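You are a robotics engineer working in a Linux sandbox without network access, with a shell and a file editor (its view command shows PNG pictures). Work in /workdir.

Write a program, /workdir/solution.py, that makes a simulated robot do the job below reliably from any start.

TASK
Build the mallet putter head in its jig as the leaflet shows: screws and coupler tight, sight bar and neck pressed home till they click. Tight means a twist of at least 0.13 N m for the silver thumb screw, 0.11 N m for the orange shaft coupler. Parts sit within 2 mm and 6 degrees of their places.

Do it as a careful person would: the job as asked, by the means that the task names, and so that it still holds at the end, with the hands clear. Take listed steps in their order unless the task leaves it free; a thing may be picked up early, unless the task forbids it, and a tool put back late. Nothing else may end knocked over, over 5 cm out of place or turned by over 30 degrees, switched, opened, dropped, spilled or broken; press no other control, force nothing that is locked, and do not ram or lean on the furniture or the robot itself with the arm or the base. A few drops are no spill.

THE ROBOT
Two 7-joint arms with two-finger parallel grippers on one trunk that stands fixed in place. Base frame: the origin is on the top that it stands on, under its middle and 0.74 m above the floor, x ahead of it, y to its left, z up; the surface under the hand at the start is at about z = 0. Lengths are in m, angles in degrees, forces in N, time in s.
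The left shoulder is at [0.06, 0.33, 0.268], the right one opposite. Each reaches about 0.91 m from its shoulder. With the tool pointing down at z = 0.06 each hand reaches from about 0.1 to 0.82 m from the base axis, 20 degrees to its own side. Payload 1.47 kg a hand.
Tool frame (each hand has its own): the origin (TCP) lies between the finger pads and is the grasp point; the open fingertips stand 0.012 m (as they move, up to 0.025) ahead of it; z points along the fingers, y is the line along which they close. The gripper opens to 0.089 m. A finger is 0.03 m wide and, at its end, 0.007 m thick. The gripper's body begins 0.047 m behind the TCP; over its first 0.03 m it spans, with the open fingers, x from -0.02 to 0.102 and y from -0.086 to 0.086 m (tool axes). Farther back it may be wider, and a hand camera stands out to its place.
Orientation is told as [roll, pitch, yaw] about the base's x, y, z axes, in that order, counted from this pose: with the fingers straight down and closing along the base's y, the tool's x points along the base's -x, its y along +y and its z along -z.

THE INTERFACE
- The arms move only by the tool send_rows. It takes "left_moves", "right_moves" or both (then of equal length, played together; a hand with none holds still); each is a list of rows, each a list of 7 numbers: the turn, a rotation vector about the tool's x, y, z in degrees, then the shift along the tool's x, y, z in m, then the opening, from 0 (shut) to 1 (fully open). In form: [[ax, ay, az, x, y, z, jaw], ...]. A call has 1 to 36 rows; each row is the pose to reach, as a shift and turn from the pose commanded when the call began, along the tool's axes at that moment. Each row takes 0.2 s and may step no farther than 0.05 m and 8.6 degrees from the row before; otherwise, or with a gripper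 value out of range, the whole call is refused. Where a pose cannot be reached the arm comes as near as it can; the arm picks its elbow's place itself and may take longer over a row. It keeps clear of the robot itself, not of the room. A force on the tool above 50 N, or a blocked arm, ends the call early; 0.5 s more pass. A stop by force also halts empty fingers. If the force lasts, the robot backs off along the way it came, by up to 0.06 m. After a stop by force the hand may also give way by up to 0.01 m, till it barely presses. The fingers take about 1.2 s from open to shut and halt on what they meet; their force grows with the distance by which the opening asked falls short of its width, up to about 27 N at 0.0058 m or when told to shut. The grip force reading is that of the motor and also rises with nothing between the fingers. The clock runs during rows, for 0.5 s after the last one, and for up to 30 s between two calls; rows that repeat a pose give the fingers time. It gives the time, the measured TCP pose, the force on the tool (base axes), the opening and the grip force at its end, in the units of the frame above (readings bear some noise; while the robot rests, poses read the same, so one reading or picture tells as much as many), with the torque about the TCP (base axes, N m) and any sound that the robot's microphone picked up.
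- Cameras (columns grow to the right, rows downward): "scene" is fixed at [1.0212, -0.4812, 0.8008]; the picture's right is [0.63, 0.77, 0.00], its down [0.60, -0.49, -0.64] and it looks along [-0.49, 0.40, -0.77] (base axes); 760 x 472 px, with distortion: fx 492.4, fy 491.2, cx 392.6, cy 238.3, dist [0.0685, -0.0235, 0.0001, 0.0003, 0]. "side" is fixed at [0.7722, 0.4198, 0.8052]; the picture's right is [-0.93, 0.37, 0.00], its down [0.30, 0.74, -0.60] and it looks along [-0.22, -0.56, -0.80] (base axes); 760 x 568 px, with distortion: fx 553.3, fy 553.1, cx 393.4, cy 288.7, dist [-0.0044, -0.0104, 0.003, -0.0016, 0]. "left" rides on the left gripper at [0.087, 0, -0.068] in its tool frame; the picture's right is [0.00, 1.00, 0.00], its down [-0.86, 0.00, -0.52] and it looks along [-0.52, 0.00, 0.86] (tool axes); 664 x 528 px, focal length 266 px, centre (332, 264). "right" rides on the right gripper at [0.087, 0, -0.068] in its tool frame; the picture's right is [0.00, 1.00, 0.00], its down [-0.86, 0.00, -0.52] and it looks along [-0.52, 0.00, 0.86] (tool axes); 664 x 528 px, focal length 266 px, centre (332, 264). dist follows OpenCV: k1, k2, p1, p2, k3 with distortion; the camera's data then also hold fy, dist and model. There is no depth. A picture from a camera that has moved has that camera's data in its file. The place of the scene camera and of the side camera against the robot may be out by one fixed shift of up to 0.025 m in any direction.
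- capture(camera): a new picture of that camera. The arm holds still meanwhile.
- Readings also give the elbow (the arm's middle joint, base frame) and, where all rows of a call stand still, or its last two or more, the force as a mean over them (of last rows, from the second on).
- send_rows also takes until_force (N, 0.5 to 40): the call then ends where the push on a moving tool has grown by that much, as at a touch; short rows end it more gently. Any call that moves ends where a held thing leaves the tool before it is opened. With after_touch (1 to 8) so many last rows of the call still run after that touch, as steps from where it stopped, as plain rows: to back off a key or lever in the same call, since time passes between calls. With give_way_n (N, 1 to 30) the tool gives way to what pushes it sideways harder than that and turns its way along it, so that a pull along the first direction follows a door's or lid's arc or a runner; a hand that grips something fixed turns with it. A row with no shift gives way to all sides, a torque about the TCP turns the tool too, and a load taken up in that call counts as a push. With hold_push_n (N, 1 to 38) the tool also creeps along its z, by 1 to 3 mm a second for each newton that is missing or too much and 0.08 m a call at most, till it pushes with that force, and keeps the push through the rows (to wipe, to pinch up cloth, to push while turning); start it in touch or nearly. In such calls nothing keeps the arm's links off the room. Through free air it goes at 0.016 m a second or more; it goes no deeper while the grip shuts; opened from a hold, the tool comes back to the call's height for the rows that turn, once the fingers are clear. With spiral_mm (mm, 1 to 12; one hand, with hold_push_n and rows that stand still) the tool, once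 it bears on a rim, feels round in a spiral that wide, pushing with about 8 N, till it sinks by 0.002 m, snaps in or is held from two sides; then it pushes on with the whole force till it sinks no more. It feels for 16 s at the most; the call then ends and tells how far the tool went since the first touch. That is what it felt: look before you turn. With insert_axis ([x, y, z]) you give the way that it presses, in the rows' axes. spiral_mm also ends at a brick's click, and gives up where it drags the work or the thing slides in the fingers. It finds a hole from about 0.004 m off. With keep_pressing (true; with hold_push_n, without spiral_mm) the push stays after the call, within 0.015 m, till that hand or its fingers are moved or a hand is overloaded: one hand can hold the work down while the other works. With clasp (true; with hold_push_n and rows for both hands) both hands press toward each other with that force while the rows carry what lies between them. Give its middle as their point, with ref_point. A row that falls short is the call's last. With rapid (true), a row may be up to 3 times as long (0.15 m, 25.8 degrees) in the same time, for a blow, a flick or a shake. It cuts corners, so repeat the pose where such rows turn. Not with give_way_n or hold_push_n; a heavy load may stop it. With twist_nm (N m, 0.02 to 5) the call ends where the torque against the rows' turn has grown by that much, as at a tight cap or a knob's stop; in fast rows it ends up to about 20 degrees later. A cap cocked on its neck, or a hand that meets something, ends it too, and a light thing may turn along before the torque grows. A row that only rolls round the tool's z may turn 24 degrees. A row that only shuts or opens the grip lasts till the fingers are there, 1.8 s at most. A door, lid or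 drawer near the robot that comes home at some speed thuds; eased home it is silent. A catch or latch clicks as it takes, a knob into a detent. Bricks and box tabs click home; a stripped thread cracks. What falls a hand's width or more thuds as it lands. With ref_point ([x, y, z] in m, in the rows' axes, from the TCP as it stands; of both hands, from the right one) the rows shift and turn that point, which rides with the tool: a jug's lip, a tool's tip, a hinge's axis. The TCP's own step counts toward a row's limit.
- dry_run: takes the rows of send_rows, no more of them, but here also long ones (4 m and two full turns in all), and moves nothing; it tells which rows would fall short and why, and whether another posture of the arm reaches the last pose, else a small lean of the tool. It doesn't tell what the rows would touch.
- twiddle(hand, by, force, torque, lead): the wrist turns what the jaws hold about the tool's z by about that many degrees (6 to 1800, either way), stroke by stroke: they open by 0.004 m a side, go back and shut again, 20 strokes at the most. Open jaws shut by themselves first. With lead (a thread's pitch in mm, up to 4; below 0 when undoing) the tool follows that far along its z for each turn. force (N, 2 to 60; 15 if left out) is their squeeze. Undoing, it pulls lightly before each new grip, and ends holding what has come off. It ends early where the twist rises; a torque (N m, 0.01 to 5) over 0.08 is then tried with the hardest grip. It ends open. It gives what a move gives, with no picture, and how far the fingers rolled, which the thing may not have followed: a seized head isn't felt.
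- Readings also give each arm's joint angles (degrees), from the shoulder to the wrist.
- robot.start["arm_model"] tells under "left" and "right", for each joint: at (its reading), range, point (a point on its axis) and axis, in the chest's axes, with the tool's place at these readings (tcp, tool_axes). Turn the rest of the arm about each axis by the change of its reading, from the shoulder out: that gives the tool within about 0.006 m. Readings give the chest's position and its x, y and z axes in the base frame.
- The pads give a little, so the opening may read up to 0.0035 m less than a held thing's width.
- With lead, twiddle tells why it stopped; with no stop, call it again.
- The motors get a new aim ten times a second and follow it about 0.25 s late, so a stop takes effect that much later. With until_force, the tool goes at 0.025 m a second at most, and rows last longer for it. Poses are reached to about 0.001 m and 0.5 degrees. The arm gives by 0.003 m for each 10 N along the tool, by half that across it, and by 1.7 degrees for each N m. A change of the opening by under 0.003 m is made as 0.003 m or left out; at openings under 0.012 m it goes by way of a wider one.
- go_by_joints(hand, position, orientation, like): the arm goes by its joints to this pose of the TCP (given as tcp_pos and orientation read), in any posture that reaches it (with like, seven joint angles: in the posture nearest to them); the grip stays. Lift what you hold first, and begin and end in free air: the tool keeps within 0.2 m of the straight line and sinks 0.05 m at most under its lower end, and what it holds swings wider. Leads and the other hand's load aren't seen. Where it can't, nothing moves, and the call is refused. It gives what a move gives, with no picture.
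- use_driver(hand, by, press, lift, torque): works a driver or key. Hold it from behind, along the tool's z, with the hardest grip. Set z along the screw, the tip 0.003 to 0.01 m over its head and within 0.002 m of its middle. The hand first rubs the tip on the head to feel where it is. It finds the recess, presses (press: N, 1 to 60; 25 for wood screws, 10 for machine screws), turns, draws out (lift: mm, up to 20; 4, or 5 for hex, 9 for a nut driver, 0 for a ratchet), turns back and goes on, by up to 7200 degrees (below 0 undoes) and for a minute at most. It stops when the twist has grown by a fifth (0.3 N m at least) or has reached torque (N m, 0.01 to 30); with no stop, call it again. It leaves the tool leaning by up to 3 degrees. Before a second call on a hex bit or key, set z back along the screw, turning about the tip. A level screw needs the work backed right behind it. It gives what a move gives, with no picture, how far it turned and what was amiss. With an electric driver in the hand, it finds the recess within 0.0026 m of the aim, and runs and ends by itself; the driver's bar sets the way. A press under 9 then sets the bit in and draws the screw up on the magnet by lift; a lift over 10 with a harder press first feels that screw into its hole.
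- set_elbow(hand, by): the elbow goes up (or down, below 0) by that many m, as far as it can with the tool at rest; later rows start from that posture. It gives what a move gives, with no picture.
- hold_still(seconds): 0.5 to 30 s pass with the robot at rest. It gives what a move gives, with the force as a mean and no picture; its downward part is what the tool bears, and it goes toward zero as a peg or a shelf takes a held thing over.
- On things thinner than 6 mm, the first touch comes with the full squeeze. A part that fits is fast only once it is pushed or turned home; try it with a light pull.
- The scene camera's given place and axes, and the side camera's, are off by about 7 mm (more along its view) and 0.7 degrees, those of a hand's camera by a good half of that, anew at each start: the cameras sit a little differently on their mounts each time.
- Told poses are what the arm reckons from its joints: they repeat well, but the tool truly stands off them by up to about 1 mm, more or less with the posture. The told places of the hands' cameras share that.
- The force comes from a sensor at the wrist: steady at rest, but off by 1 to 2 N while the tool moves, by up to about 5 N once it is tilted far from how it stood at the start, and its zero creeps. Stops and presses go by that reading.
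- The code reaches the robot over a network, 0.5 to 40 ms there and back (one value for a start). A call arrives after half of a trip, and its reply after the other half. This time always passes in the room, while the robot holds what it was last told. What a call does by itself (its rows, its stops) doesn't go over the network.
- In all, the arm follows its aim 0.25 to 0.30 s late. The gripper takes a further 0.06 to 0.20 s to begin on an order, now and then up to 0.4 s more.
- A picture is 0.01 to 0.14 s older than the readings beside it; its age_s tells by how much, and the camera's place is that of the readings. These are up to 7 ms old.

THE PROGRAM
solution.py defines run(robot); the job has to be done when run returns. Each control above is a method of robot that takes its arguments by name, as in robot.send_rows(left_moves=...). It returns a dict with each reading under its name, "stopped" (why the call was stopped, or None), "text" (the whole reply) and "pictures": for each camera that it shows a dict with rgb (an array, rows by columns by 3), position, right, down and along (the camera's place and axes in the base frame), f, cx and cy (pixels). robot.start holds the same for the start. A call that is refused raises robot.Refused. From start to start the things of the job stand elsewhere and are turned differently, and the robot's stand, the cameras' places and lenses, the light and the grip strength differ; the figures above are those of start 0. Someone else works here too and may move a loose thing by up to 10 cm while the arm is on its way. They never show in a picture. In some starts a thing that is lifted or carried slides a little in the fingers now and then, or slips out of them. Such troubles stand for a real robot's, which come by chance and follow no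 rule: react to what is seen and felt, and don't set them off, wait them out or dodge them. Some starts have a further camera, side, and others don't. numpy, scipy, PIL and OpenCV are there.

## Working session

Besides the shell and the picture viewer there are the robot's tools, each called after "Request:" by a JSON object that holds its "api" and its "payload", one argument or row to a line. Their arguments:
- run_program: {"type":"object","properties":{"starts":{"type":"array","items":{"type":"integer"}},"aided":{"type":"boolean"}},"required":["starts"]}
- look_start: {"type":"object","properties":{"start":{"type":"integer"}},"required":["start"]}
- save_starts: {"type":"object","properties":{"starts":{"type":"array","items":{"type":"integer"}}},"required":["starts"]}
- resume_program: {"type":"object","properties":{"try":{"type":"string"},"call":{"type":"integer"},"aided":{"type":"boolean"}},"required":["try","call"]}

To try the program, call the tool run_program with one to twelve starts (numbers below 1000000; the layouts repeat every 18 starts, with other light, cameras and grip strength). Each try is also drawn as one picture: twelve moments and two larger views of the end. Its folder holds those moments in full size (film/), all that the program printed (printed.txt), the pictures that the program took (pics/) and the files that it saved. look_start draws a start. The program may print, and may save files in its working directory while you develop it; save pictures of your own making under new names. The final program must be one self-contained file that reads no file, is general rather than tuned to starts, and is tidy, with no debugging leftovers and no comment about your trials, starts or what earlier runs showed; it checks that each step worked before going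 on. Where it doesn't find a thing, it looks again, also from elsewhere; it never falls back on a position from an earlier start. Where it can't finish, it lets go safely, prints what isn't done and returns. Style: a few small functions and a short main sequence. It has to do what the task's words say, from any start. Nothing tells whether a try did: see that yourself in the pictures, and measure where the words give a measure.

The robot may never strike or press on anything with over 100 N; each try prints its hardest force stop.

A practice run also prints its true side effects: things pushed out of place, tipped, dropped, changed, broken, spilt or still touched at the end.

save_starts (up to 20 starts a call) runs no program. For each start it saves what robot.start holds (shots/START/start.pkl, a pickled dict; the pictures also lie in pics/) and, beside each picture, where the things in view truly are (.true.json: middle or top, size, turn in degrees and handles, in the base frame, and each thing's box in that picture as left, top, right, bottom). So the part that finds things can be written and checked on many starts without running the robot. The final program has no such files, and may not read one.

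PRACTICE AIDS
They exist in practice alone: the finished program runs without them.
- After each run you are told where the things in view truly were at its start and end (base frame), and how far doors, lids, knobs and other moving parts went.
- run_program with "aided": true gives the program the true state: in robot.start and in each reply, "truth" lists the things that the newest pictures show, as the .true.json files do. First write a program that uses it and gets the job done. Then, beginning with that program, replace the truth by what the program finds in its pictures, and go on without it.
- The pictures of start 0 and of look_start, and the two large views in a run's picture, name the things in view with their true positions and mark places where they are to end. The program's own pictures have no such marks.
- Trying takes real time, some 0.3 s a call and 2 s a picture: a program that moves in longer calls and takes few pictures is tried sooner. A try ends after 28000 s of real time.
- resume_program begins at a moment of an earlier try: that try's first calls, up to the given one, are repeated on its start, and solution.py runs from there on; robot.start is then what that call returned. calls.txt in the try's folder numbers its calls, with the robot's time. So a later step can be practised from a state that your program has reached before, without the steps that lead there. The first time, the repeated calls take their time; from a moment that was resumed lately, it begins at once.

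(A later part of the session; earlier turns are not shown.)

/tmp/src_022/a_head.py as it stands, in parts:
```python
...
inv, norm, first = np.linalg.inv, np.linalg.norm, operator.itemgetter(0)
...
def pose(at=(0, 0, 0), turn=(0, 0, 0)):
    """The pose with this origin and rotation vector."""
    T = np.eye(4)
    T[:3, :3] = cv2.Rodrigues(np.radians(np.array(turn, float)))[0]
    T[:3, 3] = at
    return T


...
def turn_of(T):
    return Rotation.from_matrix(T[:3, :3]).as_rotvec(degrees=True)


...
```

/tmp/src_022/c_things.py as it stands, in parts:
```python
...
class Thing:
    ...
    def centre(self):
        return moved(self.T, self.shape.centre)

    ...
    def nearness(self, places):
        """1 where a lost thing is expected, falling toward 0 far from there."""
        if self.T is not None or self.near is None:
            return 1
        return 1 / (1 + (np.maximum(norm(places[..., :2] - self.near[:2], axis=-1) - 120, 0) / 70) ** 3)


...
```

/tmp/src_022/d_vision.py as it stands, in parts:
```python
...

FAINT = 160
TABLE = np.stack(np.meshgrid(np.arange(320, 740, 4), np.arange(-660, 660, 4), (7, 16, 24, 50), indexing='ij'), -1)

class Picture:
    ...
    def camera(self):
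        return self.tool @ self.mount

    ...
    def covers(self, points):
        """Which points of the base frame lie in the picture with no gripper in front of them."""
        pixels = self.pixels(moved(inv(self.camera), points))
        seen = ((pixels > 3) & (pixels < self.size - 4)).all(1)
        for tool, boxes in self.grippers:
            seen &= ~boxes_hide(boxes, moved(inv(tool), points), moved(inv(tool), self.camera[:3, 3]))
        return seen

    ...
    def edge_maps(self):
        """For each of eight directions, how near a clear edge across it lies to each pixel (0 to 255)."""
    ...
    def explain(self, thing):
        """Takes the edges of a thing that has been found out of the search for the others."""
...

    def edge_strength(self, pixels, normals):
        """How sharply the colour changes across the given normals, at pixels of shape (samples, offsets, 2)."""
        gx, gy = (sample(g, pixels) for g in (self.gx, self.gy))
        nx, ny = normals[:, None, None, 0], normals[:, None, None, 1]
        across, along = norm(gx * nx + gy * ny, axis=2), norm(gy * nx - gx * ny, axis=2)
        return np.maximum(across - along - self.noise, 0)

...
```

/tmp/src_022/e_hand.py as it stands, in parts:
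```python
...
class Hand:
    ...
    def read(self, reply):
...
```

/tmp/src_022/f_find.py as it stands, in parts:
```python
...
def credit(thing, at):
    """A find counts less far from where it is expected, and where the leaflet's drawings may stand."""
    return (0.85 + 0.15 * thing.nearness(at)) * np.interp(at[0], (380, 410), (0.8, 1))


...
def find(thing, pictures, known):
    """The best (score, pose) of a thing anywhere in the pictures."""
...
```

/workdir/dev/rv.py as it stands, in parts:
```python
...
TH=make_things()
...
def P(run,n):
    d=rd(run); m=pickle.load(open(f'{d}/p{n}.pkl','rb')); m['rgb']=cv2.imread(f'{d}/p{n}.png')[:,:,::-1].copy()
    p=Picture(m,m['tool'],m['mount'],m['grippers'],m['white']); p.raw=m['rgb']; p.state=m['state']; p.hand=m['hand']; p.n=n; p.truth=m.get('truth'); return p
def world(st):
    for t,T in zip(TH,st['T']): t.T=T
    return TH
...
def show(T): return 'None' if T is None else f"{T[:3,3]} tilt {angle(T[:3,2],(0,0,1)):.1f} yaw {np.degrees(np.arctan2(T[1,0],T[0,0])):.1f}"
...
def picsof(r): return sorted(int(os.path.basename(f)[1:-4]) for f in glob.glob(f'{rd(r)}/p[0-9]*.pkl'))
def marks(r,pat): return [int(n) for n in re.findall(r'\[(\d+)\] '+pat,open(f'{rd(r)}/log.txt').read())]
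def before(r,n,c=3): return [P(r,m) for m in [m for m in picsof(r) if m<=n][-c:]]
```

View /workdir/v/a.png

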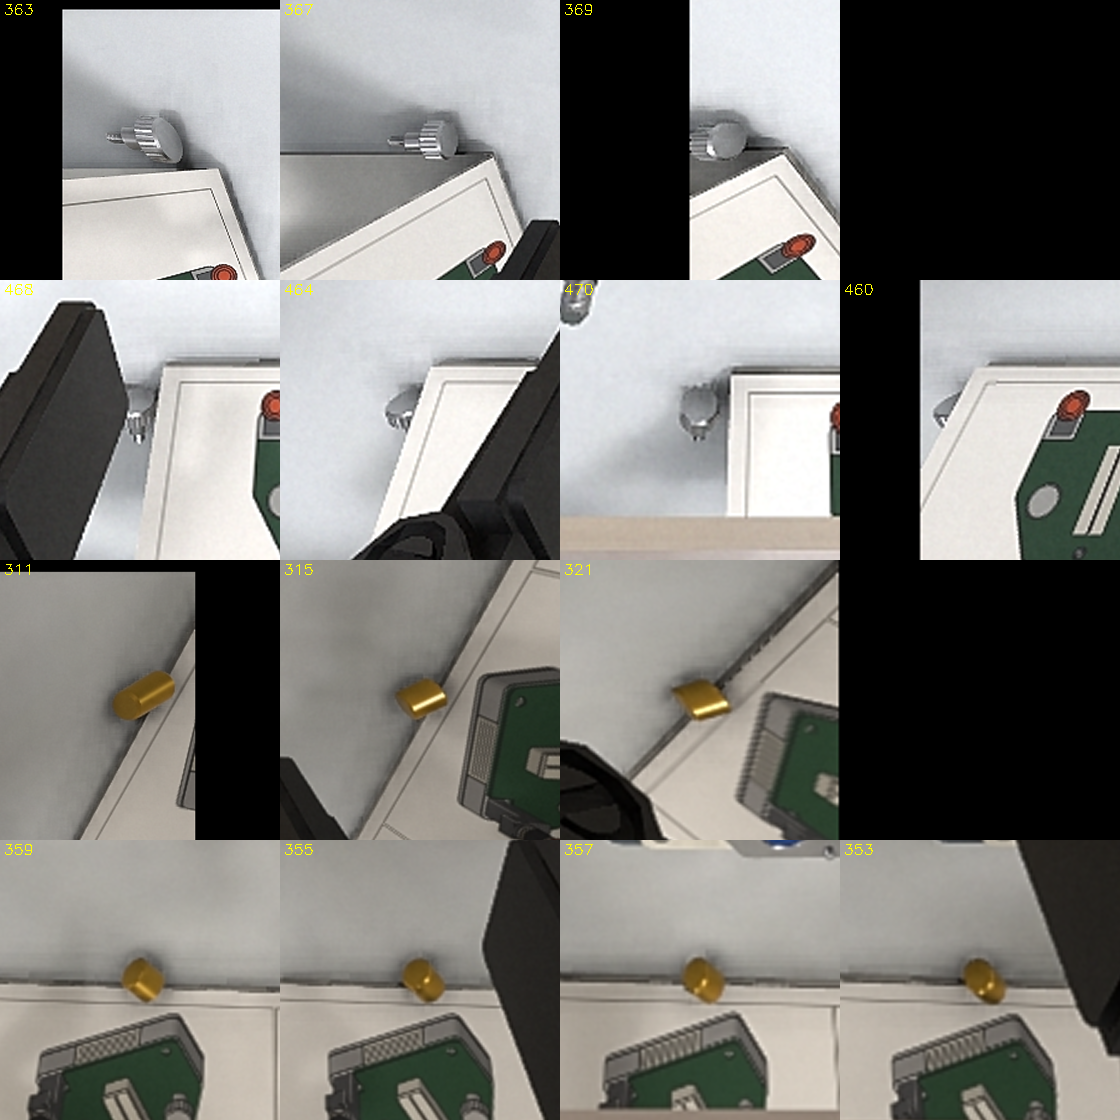

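```bash
cd /workdir; sed -i 's/np.arange(320, 740, 4)/np.arange(260, 740, 4)/' src/d_vision.py; cat > /tmp/s2.py <<'E'
exec(open('/workdir/dev/rv.py').read())
import sys,time
for a in sys.argv[1:]:
  r,ix,*ns=a.split(':')
  for n in ns:
    ps=before(r,int(n),7); st=ps[-1].state; world(st); t=TH[int(ix)]; fl=st['flags'][int(ix)]; t.near=fl['near']; t.rests=fl['rests']
    known=[k for k in TH if k.T is not None]
    for p,k in itertools.product(ps,known): p.explain(k)
    t0=time.time(); s,T=find(t,ps,known); print(r,n,t.name,f'{s:.2f} credit {credit(t,T[:3,3]):.2f}',show(T),f'{time.time()-t0:.0f}s',flush=True)
E
grep -n "find" runs/022_start56/log.txt | head -14 | cut -c1-60 | tail -5; dev/par.sh /tmp/s2.py "022_start56:10:369:383:399:470:484" "018_start45:7:321:335:350:365 018_start40:10:361:428"
```

```text
31:[35] find jig 1.54 [529.1  91.   -0.7] tilt 0.4 yaw -0.4
44:[57] find neck board 1.57 [554.2 309.2  -0.3] tilt 0.4 ya
45:[57] find neck 1.48 [514.  310.1  11.2] tilt 0.2 yaw 0.2
46:[57] find ferrule 1.75 [482.9 217.2   9.1] tilt 0.9 yaw -
47:[57] find coupler 1.80 [503.  379.2  18.9] tilt 89.9 yaw 
022_start56 369 thumb screw 0.84 credit 1.00 [568.15 105.62  25.2 ] tilt 99.4 yaw 179.0 31s
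022_start56 383 thumb screw 0.90 credit 1.00 [588.35 115.91  20.48] tilt 93.4 yaw 89.5 30s
022_start56 399 thumb screw 1.10 credit 0.98 [610.99  79.25  15.23] tilt 83.4 yaw -72.5 33s
022_start56 470 thumb screw 0.88 credit 1.00 [593.69 148.85  23.52] tilt 119.6 yaw -180.0 33s
022_start56 484 thumb screw 1.04 credit 1.00 [601.88 115.94  32.95] tilt 115.0 yaw -150.1 28s
018_start45 321 gold weight 1.09 credit 0.80 [300.16 -14.52   8.62] tilt 88.4 yaw 124.2 21s
018_start45 335 gold weight 1.09 credit 0.80 [300.32 -14.89   8.47] tilt 88.4 yaw 42.1 21s
018_start45 350 gold weight 1.32 credit 0.80 [299.87 -15.04   8.89] tilt 94.8 yaw -67.7 5s
018_start45 365 gold weight 1.35 credit 0.80 [300.32 -15.7    9.16] tilt 95.1 yaw 104.7 5s
018_start40 361 thumb screw 0.79 credit 0.75 [368.08 227.99   3.76] tilt 58.7 yaw -3.6 28s
018_start40 428 thumb screw 0.98 credit 0.80 [318.49 258.2   21.35] tilt 123.3 yaw 167.7 19s
```

```bash
cd /workdir; cat > /tmp/s3.py <<'E'
exec(open('/workdir/dev/rv.py').read())
r='022_start56'
old=before(r,57,7); new=before(r,383,7); out=[]
for a,b in zip(old,new):
    print(a.n,b.n,(inv(a.tool)@b.tool)[:3,3].round(2),turn_of(inv(a.tool)@b.tool).round(2))
def changed(a,b):
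    H=np.array([[b.f,0,b.centre[0]],[0,b.f,b.centre[1]],[0,0,1]]); C=inv(b.camera)@a.camera
    n=a.camera[2,:3]; M=H@(C[:3,:3]-np.outer(C[:3,3],n)/(a.camera[2,3]-8))@inv(H)
    w=cv2.warpPerspective(a.rgb,M,tuple(b.size)); k=np.ones((3,3),np.uint8)
    d=np.maximum(cv2.subtract(b.rgb,cv2.dilate(w,k)),cv2.subtract(cv2.erode(w,k),b.rgb)).max(2)
    return d
for k in 3,5:
    d=changed(old[k],new[k]); out.append(np.hstack([new[k].raw[:,:,::-1],cv2.cvtColor(np.uint8(np.clip(d*6.,0,255)),cv2.COLOR_GRAY2BGR)]))
cv2.imwrite('/workdir/v/a.png',np.vstack(out))
E
timeout 100 python3 /tmp/s3.py
```

```text
45 371 [-0.7 -0.4 -0.2] [-0.2  0.4  0. ]
47 373 [ 0.7 -0.3 -0.3] [-0.   0.3  0. ]
49 375 [0.6 0.2 0.2] [-0.   0.2  0. ]
51 377 [-0.1  0.1  0.5] [-0.3 -0.2 -0. ]
53 379 [-0.  -0.2  0.7] [-0.2 -0.2  0. ]
55 381 [ 0.51 -0.1  -1.5 ] [ 0.  -0.3 -0. ]
57 383 [-0.1  0.2  0.9] [0.2 0.1 0.1]
```

View /workdir/v/a.png

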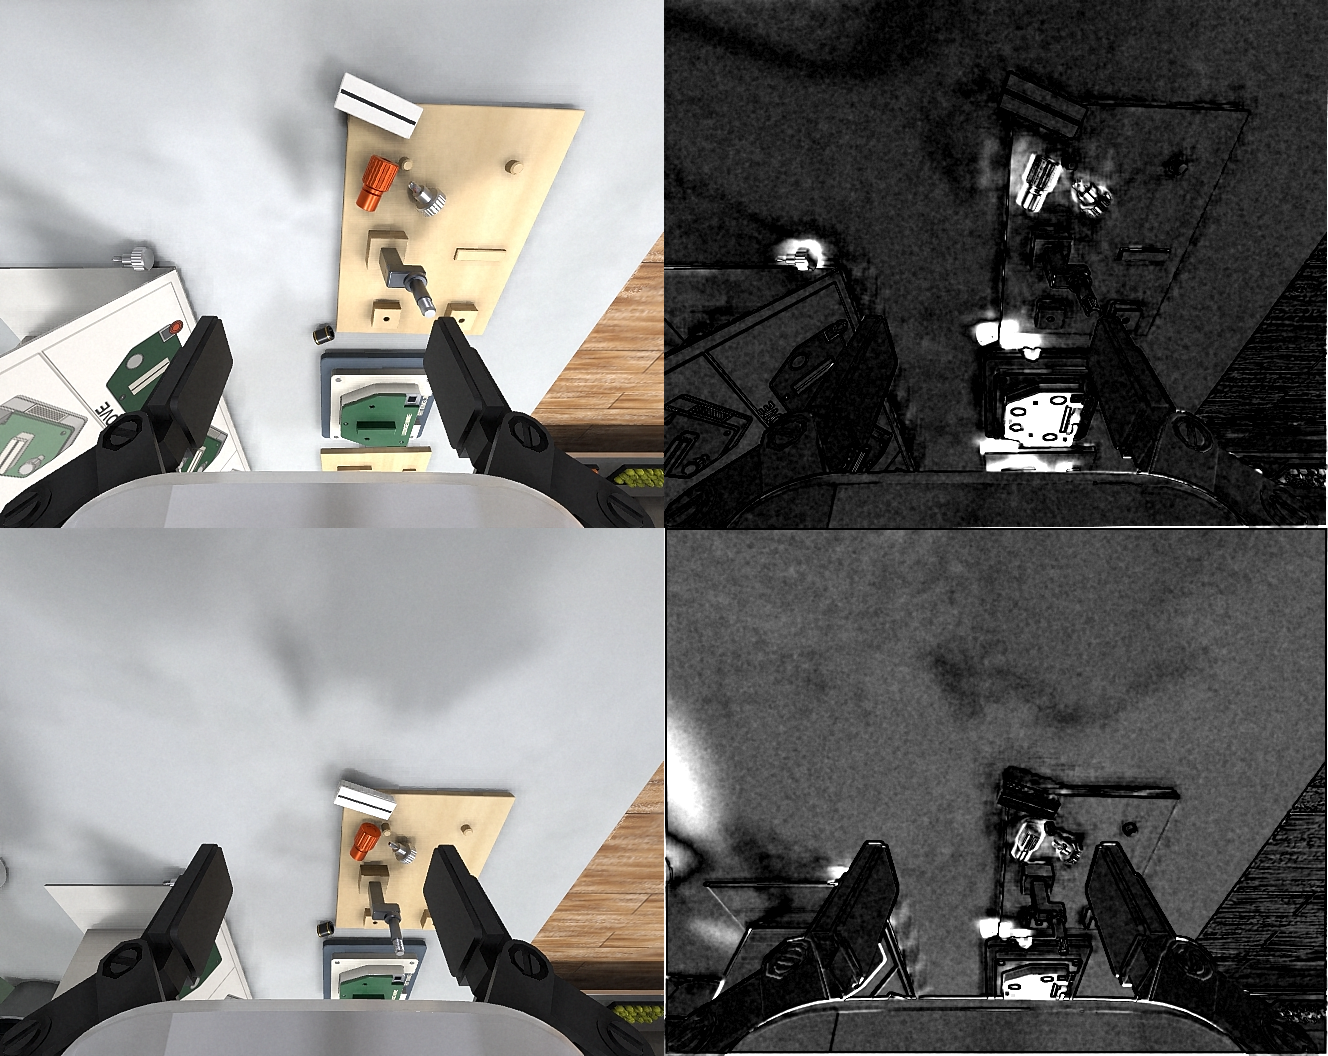

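```bash
cd /workdir; python3 - <<'E'
def sub(f,a,b):
    s=open(f).read(); assert s.count(a)==1,(f,a,s.count(a)); open(f,'w').write(s.replace(a,b))
sub('src/d_vision.py','''    def edge_strength(self''','''    def mask_leaflet(self, earlier):
        """Paints out what is unchanged behind the work since an earlier picture from the same pose."""
        lens = np.array([[self.f, 0, self.centre[0]], [0, self.f, self.centre[1]], [0, 0, 1]])
        turn = lens @ self.camera[:3, :3].T @ earlier.camera[:3, :3] @ inv(lens)
        old, near = cv2.warpPerspective(earlier.rgb, turn, tuple(self.size)), np.ones((5, 5))
        old = cv2.convertScaleAbs(old, alpha=np.median(self.rgb / (old + 0.5)))
        change = np.maximum(cv2.subtract(self.rgb, cv2.dilate(old, near)), cv2.subtract(cv2.erode(old, near), self.rgb))
        same = cv2.dilate(cv2.blur(change.max(2), (3, 3)), np.ones((11, 11))) < 12
        rays = np.insert(np.indices(self.size).T, 2, 1, axis=2) @ (self.camera[:3, :3] @ inv(lens)).T
        behind = self.camera[0, 3] + rays[..., 0] * self.camera[2, 3] / np.maximum(-rays[..., 2], 0.01) < BEHIND
        self.edge_maps[:, same & behind] //= 3
        self.rgb[same & behind] = 255, 0, 255

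    def edge_strength(self''')
sub('src/d_vision.py',"FAINT = 160\n","FAINT, BEHIND = 160, 385\n")
E
cat > /tmp/s2.py <<'E'
exec(open('/workdir/dev/rv.py').read())
import sys,time
credit=lambda thing,at:(0.85 + 0.15 * thing.nearness(at))
for a in sys.argv[1:]:
  r,ix,*ns=a.split(':'); n0=marks(r,'CHECKPOINT setup')[0]; olds=[P(r,n) for n in picsof(r) if n<=n0]
  for n in ns:
    ps=before(r,int(n),7); st=ps[-1].state; world(st); t=TH[int(ix)]; fl=st['flags'][int(ix)]; t.near=fl['near']; t.rests=fl['rests']
    known=[k for k in TH if k.T is not None]; c=0
    for p,k in itertools.product(ps,known): p.explain(k)
    for p,o in itertools.product(ps,olds):
        if norm(p.tool-o.tool)<3: p.mask_leaflet(o); c+=1
    cv2.imwrite(f'/workdir/v/m{r[-2:]}_{n}.png',cv2.resize(np.hstack([ps[k].rgb[:,:,::-1] for k in (1,3,5)]),None,fx=.7,fy=.7))
    t0=time.time(); s,T=find(t,ps,known); print(r,n,c,t.name,f'{s:.2f} credit {credit(t,T[:3,3]):.2f}',show(T),f'{time.time()-t0:.0f}s',[p.n for p in ps if p.covers(T[None,:3,3])[0]],flush=True)
E
dev/par.sh /tmp/s2.py "022_start56:10:383:440 018_start45:7:335:350" "018_start40:10:375:390 018_start43:12:688:703"
```

```text
022_start56 383 7 thumb screw 0.87 credit 1.00 [590.13  87.67  19.1 ] tilt 90.4 yaw 16.6 29s [371, 375, 377, 379, 381]
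022_start56 440 7 thumb screw 0.86 credit 1.00 [592.69 126.26  34.69] tilt 125.3 yaw -108.3 30s [428, 430, 432, 436, 438]
018_start45 335 7 gold weight 1.37 credit 1.00 [300.32 -14.89   8.47] tilt 88.4 yaw 42.1 15s [327, 333]
018_start45 350 7 gold weight 1.65 credit 1.00 [299.87 -15.04   8.89] tilt 94.8 yaw -67.7 4s [340, 342, 346]
018_start40 375 7 thumb screw 1.04 credit 1.00 [610.84 156.96  17.06] tilt 83.6 yaw -107.5 28s [363, 365, 367, 371, 373]
018_start40 390 7 thumb screw 0.84 credit 1.00 [592.4  106.38  36.49] tilt 150.0 yaw 96.7 29s [378, 380, 382, 384, 386, 388]
018_start43 688 7 sight bar 1.01 credit 1.00 [347.46 202.24  28.28] tilt 121.6 yaw -28.3 35s [678, 680, 686]
018_start43 703 7 sight bar 1.06 credit 1.00 [333.99  19.2    5.99] tilt 32.5 yaw -92.2 26s [693, 699, 701]
```

```bash
cd /workdir; wc -l src/*.py; ls
```

```text
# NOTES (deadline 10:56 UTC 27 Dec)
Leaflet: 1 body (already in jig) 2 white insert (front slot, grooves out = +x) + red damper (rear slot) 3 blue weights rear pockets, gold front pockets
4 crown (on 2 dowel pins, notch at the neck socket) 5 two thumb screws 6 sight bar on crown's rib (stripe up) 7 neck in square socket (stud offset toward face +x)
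8 ferrule over stud 9 coupler (KNURL DOWN, thin sleeve with bore up).
   82 src/a_head.py
  126 src/b_shape.py
   65 src/c_models.py
  109 src/c_things.py
  191 src/d_vision.py
  138 src/e_hand.py
  199 src/f_find.py
  130 src/g_grip.py
  453 src/h_job.py
   11 src/z_run.py
 1504 total
dev
pics
runs
shots
solution.py
src
start0
v
```

```bash
cd /workdir; cat src/h_job.py src/z_run.py
```

```text
# -------------------------------------------------------------------------------------------------------- the job

class Job:
    """The two hands and what they know of the table."""

    def __init__(self, robot):
        self.left, self.right = self.hands = Hand(robot, 'left'), Hand(robot, 'right')
        self.left.other, self.right.other = self.right, self.left
        self.things = make_things()
        self.jig, self.weight_board, self.neck_board, *self.parts = self.things
        self.troubles = Failed, robot.Refused

    def known(self, but=None):
        return [thing for thing in self.things if thing.T is not None and thing is not but]

    def hand_for(self, *places):
        """The hand that has to stretch least for these places."""
        return min(self.hands, key=lambda hand: max(norm(hand.arm(upright(at, 0))) for at in places))

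    def holder(self):
        return next((hand for hand in self.hands if hand.part), None)

    # Getting about

    def clear_height(self, hand, start, goal):
        """How high the TCP has to stay between two poses for the gripper and its load to pass over everything."""
        points = np.vstack([np.zeros((1, 3))] + [thing.skin[::17] for thing in self.known()])
        axis = np.outer((0, -100, -200, -300), Z)
        swept = np.linspace(moved(start, axis), moved(goal, axis), 12).reshape(-1, 3)
        away = norm(points[:, None, :2] - swept[:, :2], axis=2).min(1)
        top = (points[:, 2] - np.interp(away, (65, 80, 130, 150), (0, 30, 30, 200))).max(initial=0)
        load = moved(inv(hand.grip.tool), hand.part.shape.corners) if hand.part else np.zeros((1, 3))
        body = np.vstack([edge_points(gripper_boxes(16)), load])
        return top + 12 - min((body @ T[2, :3]).min() for T in (start, goal))

    def way(self, hand, goal):
        """The poses that take a hand up, over and down to a goal."""
        z = self.clear_height(hand, hand.aim, goal)
        return [placed(T, (*T[:2, 3], z)) for T in (hand.aim, goal) if T[2, 3] < z - 1] + [goal]

    def travel(self, hand, goal, **options):
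        if hand.move(*self.way(hand, goal), **options) or not hand.is_at(goal):
            raise Failed(f'the {hand.name} hand did not get where it was to go')

    def park(self, hand):
        """Takes a hand out of the other one's way, with the arm in its natural posture."""
        goal = upright((500, self.jig.centre[1] + hand.side * 370, 300), hand.yaw)
        if not hand.is_at(goal):
            hand.move(*self.way(hand, goal))
            if hand.is_twisted() or not hand.is_at(goal):
                hand.swing(goal)

    # Looking

    def view(self, hand, T):
        """A picture from this pose of the tool, or from as near to it as is safe."""
        T = hand.within_reach(placed(T, (*T[:2, 3], max(T[2, 3], self.clear_height(hand, T, T)))))
        if hand.move(*self.way(hand, T), opening=None if hand.part else OPEN):
            raise Failed(f'the {hand.name} hand was stopped')
        return hand.look()

    def views(self, hand, around, offsets):
        """Pictures from beside a pose of the tool, taken no nearer to the leaflet than need be."""
        limit = min(self.jig.centre[0] - 85, rear(around) - 15)
        poses = [around @ shift(x, y) for x, y in offsets]
        return [self.view(hand, shift(max(limit - rear(T), 0)) @ T) for T in poses]

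    def measure_base(self, base, pictures):
        """Measures a base anew, as this hand reckons it; the parts that are home in it follow."""
        others = [(thing.shape, thing.T) for thing in self.known(base)]
        base.T = levelled(refine(base.shape, base.T, pictures, others, (2, 2, 1, 0.1, 0.1, 2))[0])
        for part in self.parts:
            if part.home and part.base is base:
                part.T = part.seat

    def set_up(self):
        """Finds the jig with each hand, and on each side a board with its parts."""
        for hand in self.hands:
            hand.move(placed(hand.T, np.maximum(hand.T[:3, 3], (450, -np.inf, 330))), opening=OPEN)
            hand.swing(upright((500, hand.side * 400, 300), hand.yaw))
        sides = (self.right, self.weight_board, self.parts[:7]), (self.left, self.neck_board, self.parts[7:])
        for hand, board, parts in sides:
            self.calibrate(hand)
            pictures = self.sweep(hand, self.jig.centre[1] + hand.side * 230, hand.yaw)
            self.identify(board, pictures)
            for part in sorted(parts, key=lambda part: (part.shape.radius < 35, -norm(part.look.colour))):
                part.near = None if board.T is None else board.centre
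                self.identify(part, pictures)
            self.park(hand)
        for thing in self.things:
            if thing.T is None:
                self.search(thing)

    def calibrate(self, hand):
        """Finds the jig, where exactly the camera sits on its hand, and how far the arm's readings are out."""
        for middle in 40, 190, -110:
            pictures = [self.view(hand, upright((x, middle + hand.side * y, 250), hand.yaw))
                        for x, y in ((470, 110), (580, 0))]
            hand.white = pictures[0].table_colour()
            hand.mount = max((calibrate_by_fingers(p) for p in pictures), key=first)[1]
            for picture in pictures:
                picture.mount, picture.white = hand.mount, hand.white
            score, T = find(self.jig, pictures, [])
            if score > 1:
                pictures += [self.view(hand, upright((T[0, 3] + x, T[1, 3] + hand.side * y, 130), hand.yaw))
                             for x, y in ((60, -70), (-50, -70), (-50, 30), (60, 30))]
                hand.mount, T = calibrate_by_jig(hand.mount, T, pictures)
                if self.jig.T is None:
                    self.jig.T = shift(z=-T[2, 3]) @ T
                hand.error = T[:3, 3] - self.jig.T[:3, 3]
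                return hand.read(hand.reply)
        raise Failed('the jig is not in sight')

    def sweep(self, hand, y, yaw):
        """Pictures from a zigzag over a stretch of the table, with the known things taken out of the search."""
        pictures = [self.view(hand, upright((620 - 150 * (k % 2), y + hand.side * 60 * (k - 3), 130), yaw))
                    for k in range(7)]
        for picture, thing in itertools.product(pictures, self.known()):
            picture.explain(thing)
        return pictures

    def identify(self, thing, pictures):
        score, T = find(thing, pictures, self.known())
        if score > 0.95:
            thing.T = T
            for picture in pictures:
                picture.explain(thing)

    def search(self, thing):
        """Looks for a thing where it was last, then on both sides of the jig, then all again from another side."""
        thing.rests, thing.tumbles = [*thing.rests, *thing.tumbles], ()
        middle = self.jig.centre
        last = middle if thing.near is None else thing.near
        nearest = self.hand_for((*last[:2], 0))
        stretches = [(nearest, np.clip(last[1], -450, 450))]
        stretches += [(hand, middle[1] + hand.side * 230) for hand in (nearest, nearest.other)]
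        for turn, (hand, y) in itertools.product((0, 90), stretches):
            self.park(hand.other)
            self.identify(thing, self.sweep(hand, y, hand.yaw - hand.side * turn))
            if thing.T is not None:
                return

    def look_closely(self, hand, part, yaw):
        """Measures a part from three sides."""
        pictures = self.views(hand, upright(part.centre + (0, 0, 55), yaw), ((-70, 45), (-70, -45), (0, 0)))
        known = self.known(part)
        score, T = max(locate(part, [part.centre], pictures, known, 10), fit(part, part.T, pictures, known), key=first)
        if score < 0.8:
            part.lose(part.centre)
            raise Failed(f'the {part.name} is no longer where it was')
        level = levelled(T @ pose(part.shape.centre)) @ pose(-part.shape.centre)
        if norm(moved(level, part.shape.corners) - moved(T, part.shape.corners), axis=1).max() < 1.2:
            T = level
        part.T = right_way_up(part, T, pictures, known) if part.shape in (INSERT, DAMPER, BAR) else T

    def look_at_load(self, hand, views):
        """The pose of a hand's part in its tool's frame, from pictures relative to that tool."""
        if abs(hand.width - hand.grip.width) > 4:
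            hand.grip = hand.grip._replace(final=False)
            raise Failed(f'the {hand.part.name} has shifted in the fingers')
        score, T = in_fingers(hand.part, inv(hand.grip.tool), views)
        return T if score > 0.2 else inv(hand.grip.tool)

    # Taking

    def close_on(self, hand, part, T, grip):
        """Brings the open fingers round a part with the pose T and shuts them."""
        tool = T @ grip.tool
        hand.move(tool, until_force=5)
        part.lose(tool[:3, 3])
        if norm(hand.T[:3, 3] - tool[:3, 3]) < 2.5:
            hand.move(opening=0)
            if -4 < hand.width - grip.width < 1.5:
                miss = inv(tool) @ hand.T
                hand.part, hand.grip = part, grip._replace(tool=grip.tool @ shift(miss[0, 3], 0, miss[2, 3]))
                return
        part.misses[grip.width] += 1
        hand.move(opening=grip.opening)
        raise Failed(f'the fingers missed the {part.name}')

    def touch(self, hand, part, at, height):
        """Comes down with the shut fingers toward a point of a part, which may stand higher by this much."""
        points = surroundings(self.known(part), at)
        tool = min((upright(at + fingertip(0) * Z, yaw) for yaw in range(0, 360, 15)),
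                   key=lambda T: awkward(hand, T) - 10 * room(gripper_boxes(0), shift(z=1.5) @ T, points))
        self.travel(hand, shift(z=height + 8) @ tool, opening=0)
        hand.clicked = False
        hand.move(shift(z=-2) @ tool, until_force=4)

    def drag_clear(self, hand, part):
        """Draws a part into the open under the shut fingers."""
        way, skin = way_out(hand, part, self.known(part)), part.skin
        self.touch(hand, part, max(skin[norm((skin - part.centre)[:, :2], axis=1) < 7], key=lambda p: p[2]), 5)
        hand.move(shift(z=-1.5) @ hand.aim)
        hand.move(pose(way) @ hand.aim, until_force=12)
        hand.move(shift(z=40) @ hand.aim, step=15)
        part.lose(part.centre + way)

    def pick_up(self, part):
        """Picks a part up where it lies. Returns the hand, and the other hand's grip if it has to be turned."""
        hand = self.hand_for(part.centre, part.seat[:3, 3])
        if not hand.can_reach(upright(part.centre, 180)):
            hand = hand.other
        self.park(hand.other)
        _, T, grip, _ = choose_grip(hand, part, self.known(part))
        self.look_closely(hand, part, lean_and_yaw(T @ grip.tool)[1] if grip else hand.yaw)
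        _, T, grip, second = choose_grip(hand, part, self.known(part))
        if not grip:
            self.drag_clear(hand, part)
            raise Failed(f'there was no room to take hold of the {part.name}')
        self.travel(hand, T @ grip.tool @ shift(z=-25), opening=grip.opening)
        self.close_on(hand, part, T, grip)
        part.home = part.jammed = False
        hand.move(shift(z=20) @ hand.aim, step=10)
        return hand, second

    def let_go(self, hand):
        """Opens the fingers and draws them back; the part stays where it is."""
        hand.part.T, hand.part = hand.T @ inv(hand.grip.tool), None
        hand.move(opening=hand.grip.opening)
        hand.move(hand.aim @ shift(z=-40), step=15)

    def put_aside(self, hand):
        """Puts the part in a hand down, level, where there is room all round it."""
        self.park(hand.other)
        hands = self.hands if hand.grip.final else [hand]
        places = np.array([at for at in grid(np.arange(460, 661, 15), span(600, 15), [70])
                           if all(norm(h.arm(upright(at, 0))) < h.reach - 12 for h in hands)])[:, :2]
        taken = np.vstack([thing.skin[::17, :2] for thing in self.known()])
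        free = np.array([norm(taken - at, axis=1).min() for at in places])
        room_needed = hand.part.shape.radius + 45
        at = places[np.argmax(np.minimum(free, room_needed) - norm(places - hand.T[:2, 3], axis=1) / 30)]
        T = levelled(upright(hand.aim[:3, 3], lean_and_yaw(hand.aim)[1]) @ inv(hand.grip.tool))
        load = moved(T, hand.part.shape.corners)
        tool = shift(*at - load[:, :2].mean(0), -load[:, 2].min()) @ T @ hand.grip.tool
        self.travel(hand, shift(z=12) @ tool)
        hand.move(shift(z=-3) @ tool, until_force=2.5)
        self.let_go(hand)

    def meeting(self, giver, between):
        """The giver's pose over the jig for passing a part to a hand that has this pose in the giver's frame."""
        across, choices = unit(between[:3, 2] - Z) * giver.side, []
        for roll in range(0, 360, 30):
            T = spin(y=roll) @ pose(turn=unit(np.cross(across, Y) + (1e-6, 0, 0)) * angle(across, Y))
            tools = (giver, T), (giver.other, T @ between)
            over = shift(*self.jig.centre)
            height = max(self.clear_height(hand, over @ tool, over @ tool) - tool[2, 3] for hand, tool in tools)
            height += 30 + 45 * abs((T @ between)[2, 1])
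            at = shift(max(self.jig.centre[0], 500), self.jig.centre[1], max(height, 150))
            cost = sum(awkward(hand, at @ tool) + 10 * (1 + tool[2, 2]) ** 2 for hand, tool in tools) + height / 50
            choices.append((cost, at @ T))
        return min(choices, key=first)[1]

    def hand_over(self, giver, symmetry, grip):
        """Passes the part to the other hand, which takes it by its top."""
        taker, part, views = giver.other, giver.part, []
        self.travel(giver, self.meeting(giver, inv(giver.grip.tool) @ symmetry @ grip.tool))
        tool = giver.T @ inv(giver.grip.tool) @ symmetry @ grip.tool
        self.travel(taker, tool @ shift(z=-90), opening=OPEN)
        for x, y, z in (20, 40, -55), (20, -40, -55), (0, 0, -30):
            taker.move(tool @ shift(x, y, z))
            views.append(taker.look().relative_to(giver.T))
        giver.move()
        T = giver.T @ self.look_at_load(giver, views) @ symmetry
        taker.move(T @ grip.tool @ shift(z=-20), opening=grip.opening)
        self.close_on(taker, part, T, grip)
        self.let_go(giver)
        part.T = None
        giver.move(giver.aim @ shift(z=-50))
        self.park(giver)
        if taker.is_twisted():
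            self.park(taker)
        return taker

    def fetch(self, part):
        """Returns the hand that holds the part ready to go in."""
        for _ in range(4):
            hand, second = (self.holder(), None) if self.holder() else self.pick_up(part)
            if second:
                hand = self.hand_over(hand, *second)
            if hand.grip.final and self.place_for(hand, part, hand.grip)[0] is not None:
                return hand
            self.put_aside(hand)
        raise Failed(f'the {part.name} cannot be turned upright')

    # Putting in

    def place_for(self, hand, part, grip):
        """Which of its like poses a part held by this grip is to have, and how far the fingers have to stop short."""
        points, boxes = surroundings(self.known(part), part.seat[:3, 3]), gripper_boxes(grip.opening, grip.width)
        best = np.inf, None, None
        for symmetry in [s for s in part.symmetries if s[2, 2] > 0]:
            tool = part.seat @ symmetry @ grip.tool
            cost = sum(awkward(hand, shift(z=part.rim + 8) @ tool @ spin(z=z)) for z in (0, 60 * bool(part.torque)))
            for short in range(int(part.rim)) if cost < best[0] else ():
                if room(boxes, shift(z=short) @ tool, points) > 0.9:
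                    best = min(best, (cost + short, symmetry, short), key=first)
                    break
        return best[1:]

    def line_up(self, hand):
        """Holds the part just over its seat. Returns the tool's pose with the part home, and the height to let go."""
        part = hand.part
        over = shift(z=part.rim + 10) @ part.seat @ self.place_for(hand, part, hand.grip)[0] @ hand.grip.tool
        pictures = self.views(hand, over, ((-60, 40), (-60, -40), (0, 0)))
        self.measure_base(part.base, pictures)
        T = self.look_at_load(hand, [pictures[-1].relative_to(hand.T)])
        slide = hand.grip.tool @ T
        if norm(moved(slide, part.shape.centre) - part.shape.centre) > 2.2 or norm(turn_of(slide)) > 8:
            hand.grip = hand.grip._replace(tool=inv(T))
        symmetry, short = self.place_for(hand, part, hand.grip)
        if symmetry is None:
            raise Failed(f'there is no room to put the {part.name} in')
        tool = part.seat @ symmetry @ hand.grip.tool
        self.travel(hand, shift(z=part.rim + 6) @ tool)
        return tool, short

    def put_in(self, hand):
        """Lowers the part into its seat, feeling for the opening if it meets the rim, and fastens it."""
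        part, grip = hand.part, hand.grip
        tool, short = self.line_up(hand)
        limit, hand.clicked = tool[2, 3] + max(short, part.catch) + 1.8, False
        hand.move(shift(z=short) @ tool, until_force=4)
        if hand.T[2, 3] > limit or (part.torque and hand.grip is not grip):
            hand.push(8, spiral_mm=4)
        if hand.T[2, 3] > max(limit, tool[2, 3] + part.rim - 4):
            raise Failed(f'the {part.name} did not go in')
        if part.torque:
            part.T, hand.part = part.seat, None
            self.tighten(hand, part, tool, hand.grip.opening)
        else:
            for force in (22, 30, 38) if part.catch else ():
                if not hand.clicked:
                    hand.push(force)
            part.home = hand.clicked if part.catch else not short and hand.T[2, 3] < limit
            self.let_go(hand)

    def tighten(self, hand, part, tool, opening):
        """Runs the held thread down and tightens it with strokes that may slip, then proves it with a lighter one."""
        hand.push(3)
        for count, by in enumerate((360, 720, 720, 720, 720)):
            stopped = hand.twiddle(by)
            if stopped and 'nothing' in stopped:
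                part.lose(part.centre)
                raise Failed(f'the {part.name} is no longer between the fingers')
            hand.move(tool @ shift(z=2.5), opening=opening + 2)
            if stopped or count > 2:
                part.home = any(hand.wrench(factor * part.torque) for factor in (1.6, 1.6, 1.6, 1.05))
            if part.home:
                return hand.move(hand.aim @ shift(z=-40), step=15)
        raise Failed(f'the {part.name} did not get tight')

    def tighten_again(self, hand, part):
        grip = grips(part, 0, 0)[0]
        symmetry, _ = self.place_for(hand, part, grip)
        if symmetry is None:
            raise Failed(f'the {part.name} is out of reach')
        tool = part.seat @ symmetry @ grip.tool
        self.travel(hand, shift(z=35) @ tool, opening=grip.opening)
        hand.move(shift(z=max(part.height - 2, 0)) @ tool, until_force=5)
        hand.move(opening=0)
        self.tighten(hand, part, tool, grip.opening)

    def press_down(self, hand, part):
        """Presses on a part with the shut fingers, and feels whether it is down."""
        corners = part.shape.corners
        at = moved(part.seat, corners[corners[:, 2] == part.shape.high[2]].mean(0))
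        limit = at[2] + fingertip(0) + 1.3
        self.touch(hand, part, at, part.height)
        for force in 10, 22, 30, 38:
            if not hand.clicked and (part.catch or hand.T[2, 3] > limit):
                hand.push(force)
        part.home = hand.clicked or hand.T[2, 3] < limit
        part.jammed = not part.catch and hand.T[2, 3] > limit + 4
        hand.move(shift(z=40) @ hand.aim, step=15)
        if not part.home:
            raise Failed(f'the {part.name} does not go down')

    def check(self, hand, part, needed=0.5):
        """Looks whether a part is in its seat, and how high. The ferrule is home by sight, as the stud shields it."""
        over = upright(part.seat[:3, 3] + (part.shape.high[2] + 45) * Z, wrap(lean_and_yaw(hand.aim)[1], 180))
        if not hand.can_reach(over):
            over = upright(over[:3, 3], hand.yaw)
        pictures = self.views(hand, over, ((-30, 45), (-30, -45), (10, 0)))
        self.measure_base(part.base, pictures)
        score, part.T = max((fit(part, shift(z=z) @ part.seat, pictures, self.known(part), spread=(1, 1, 3, 2, 2, 2))
                             for z in range(0, int(part.rim) + 1, 3)), key=first)
        part.home = (part.home or part.shape is FERRULE) and part.height < 4
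        if score < needed or part.height == np.inf:
            part.home = False
            part.lose(part.centre)
            raise Failed(f'the {part.name} is not in its seat')

    # The steps

    def recover(self, regrip):
        """Takes both hands away after a failure. With regrip, a part that is still held is to be taken anew."""
        hands = sorted(self.hands, key=lambda hand: bool(hand.part))
        for hand in hands:
            if hand.T[2, 3] < 280:
                hand.move(hand.T @ shift(z=-45), step=15)
        for hand in hands:
            self.park(hand)
            if hand.part and regrip:
                hand.grip = hand.grip._replace(final=False)

    def find_again(self, part):
        """Looks for a lost part, first in its own seat if it was lost near there."""
        at = part.seat[:3, 3]
        if part.near is not None and norm((part.near - at)[:2]) < 60:
            self.park(self.hand_for(at).other)
            with contextlib.suppress(Failed):
                return self.check(self.hand_for(at), part, 1.1 if part.shape is INSERT else 0.7)
        self.search(part)
        if part.T is None:
            raise Lost(f'the {part.name} cannot be found')

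    def step(self, part):
        """Brings a part home from wherever it is."""
        if part.T is None and not self.holder():
            self.find_again(part)
        if part.height == np.inf or part.jammed:
            hand = self.fetch(part)
            self.put_in(hand)
        else:
            hand = self.hand_for(part.seat[:3, 3])
            self.park(hand.other)
        if not (part.home and part.catch):
            self.check(hand, part)
        if not part.home:
            (self.tighten_again if part.torque else self.press_down)(hand, part)
        part.T = part.seat

    def assemble(self, part):
        for attempt in range(9):
            try:
                if attempt:
                    self.recover(regrip=attempt % 3 == 0)
                return self.step(part)
            except self.troubles as trouble:
                if attempt == 8 or isinstance(trouble, Lost):
                    raise

    def leave(self):
        """Puts down what is still held and takes both hands clear."""
        with contextlib.suppress(*self.troubles):
            if self.holder():
                self.put_aside(self.holder())
        for hand in self.hands if self.jig.T is not None else ():
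            with contextlib.suppress(*self.troubles):
                self.park(hand)


def run(robot):
    job = Job(robot)
    try:
        job.set_up()
        for part in job.parts:
            job.assemble(part)
    except job.troubles as trouble:
        print(f'Stopped, as {trouble}. Not done:', ', '.join(part.name for part in job.parts if not part.home))
    job.leave()
```

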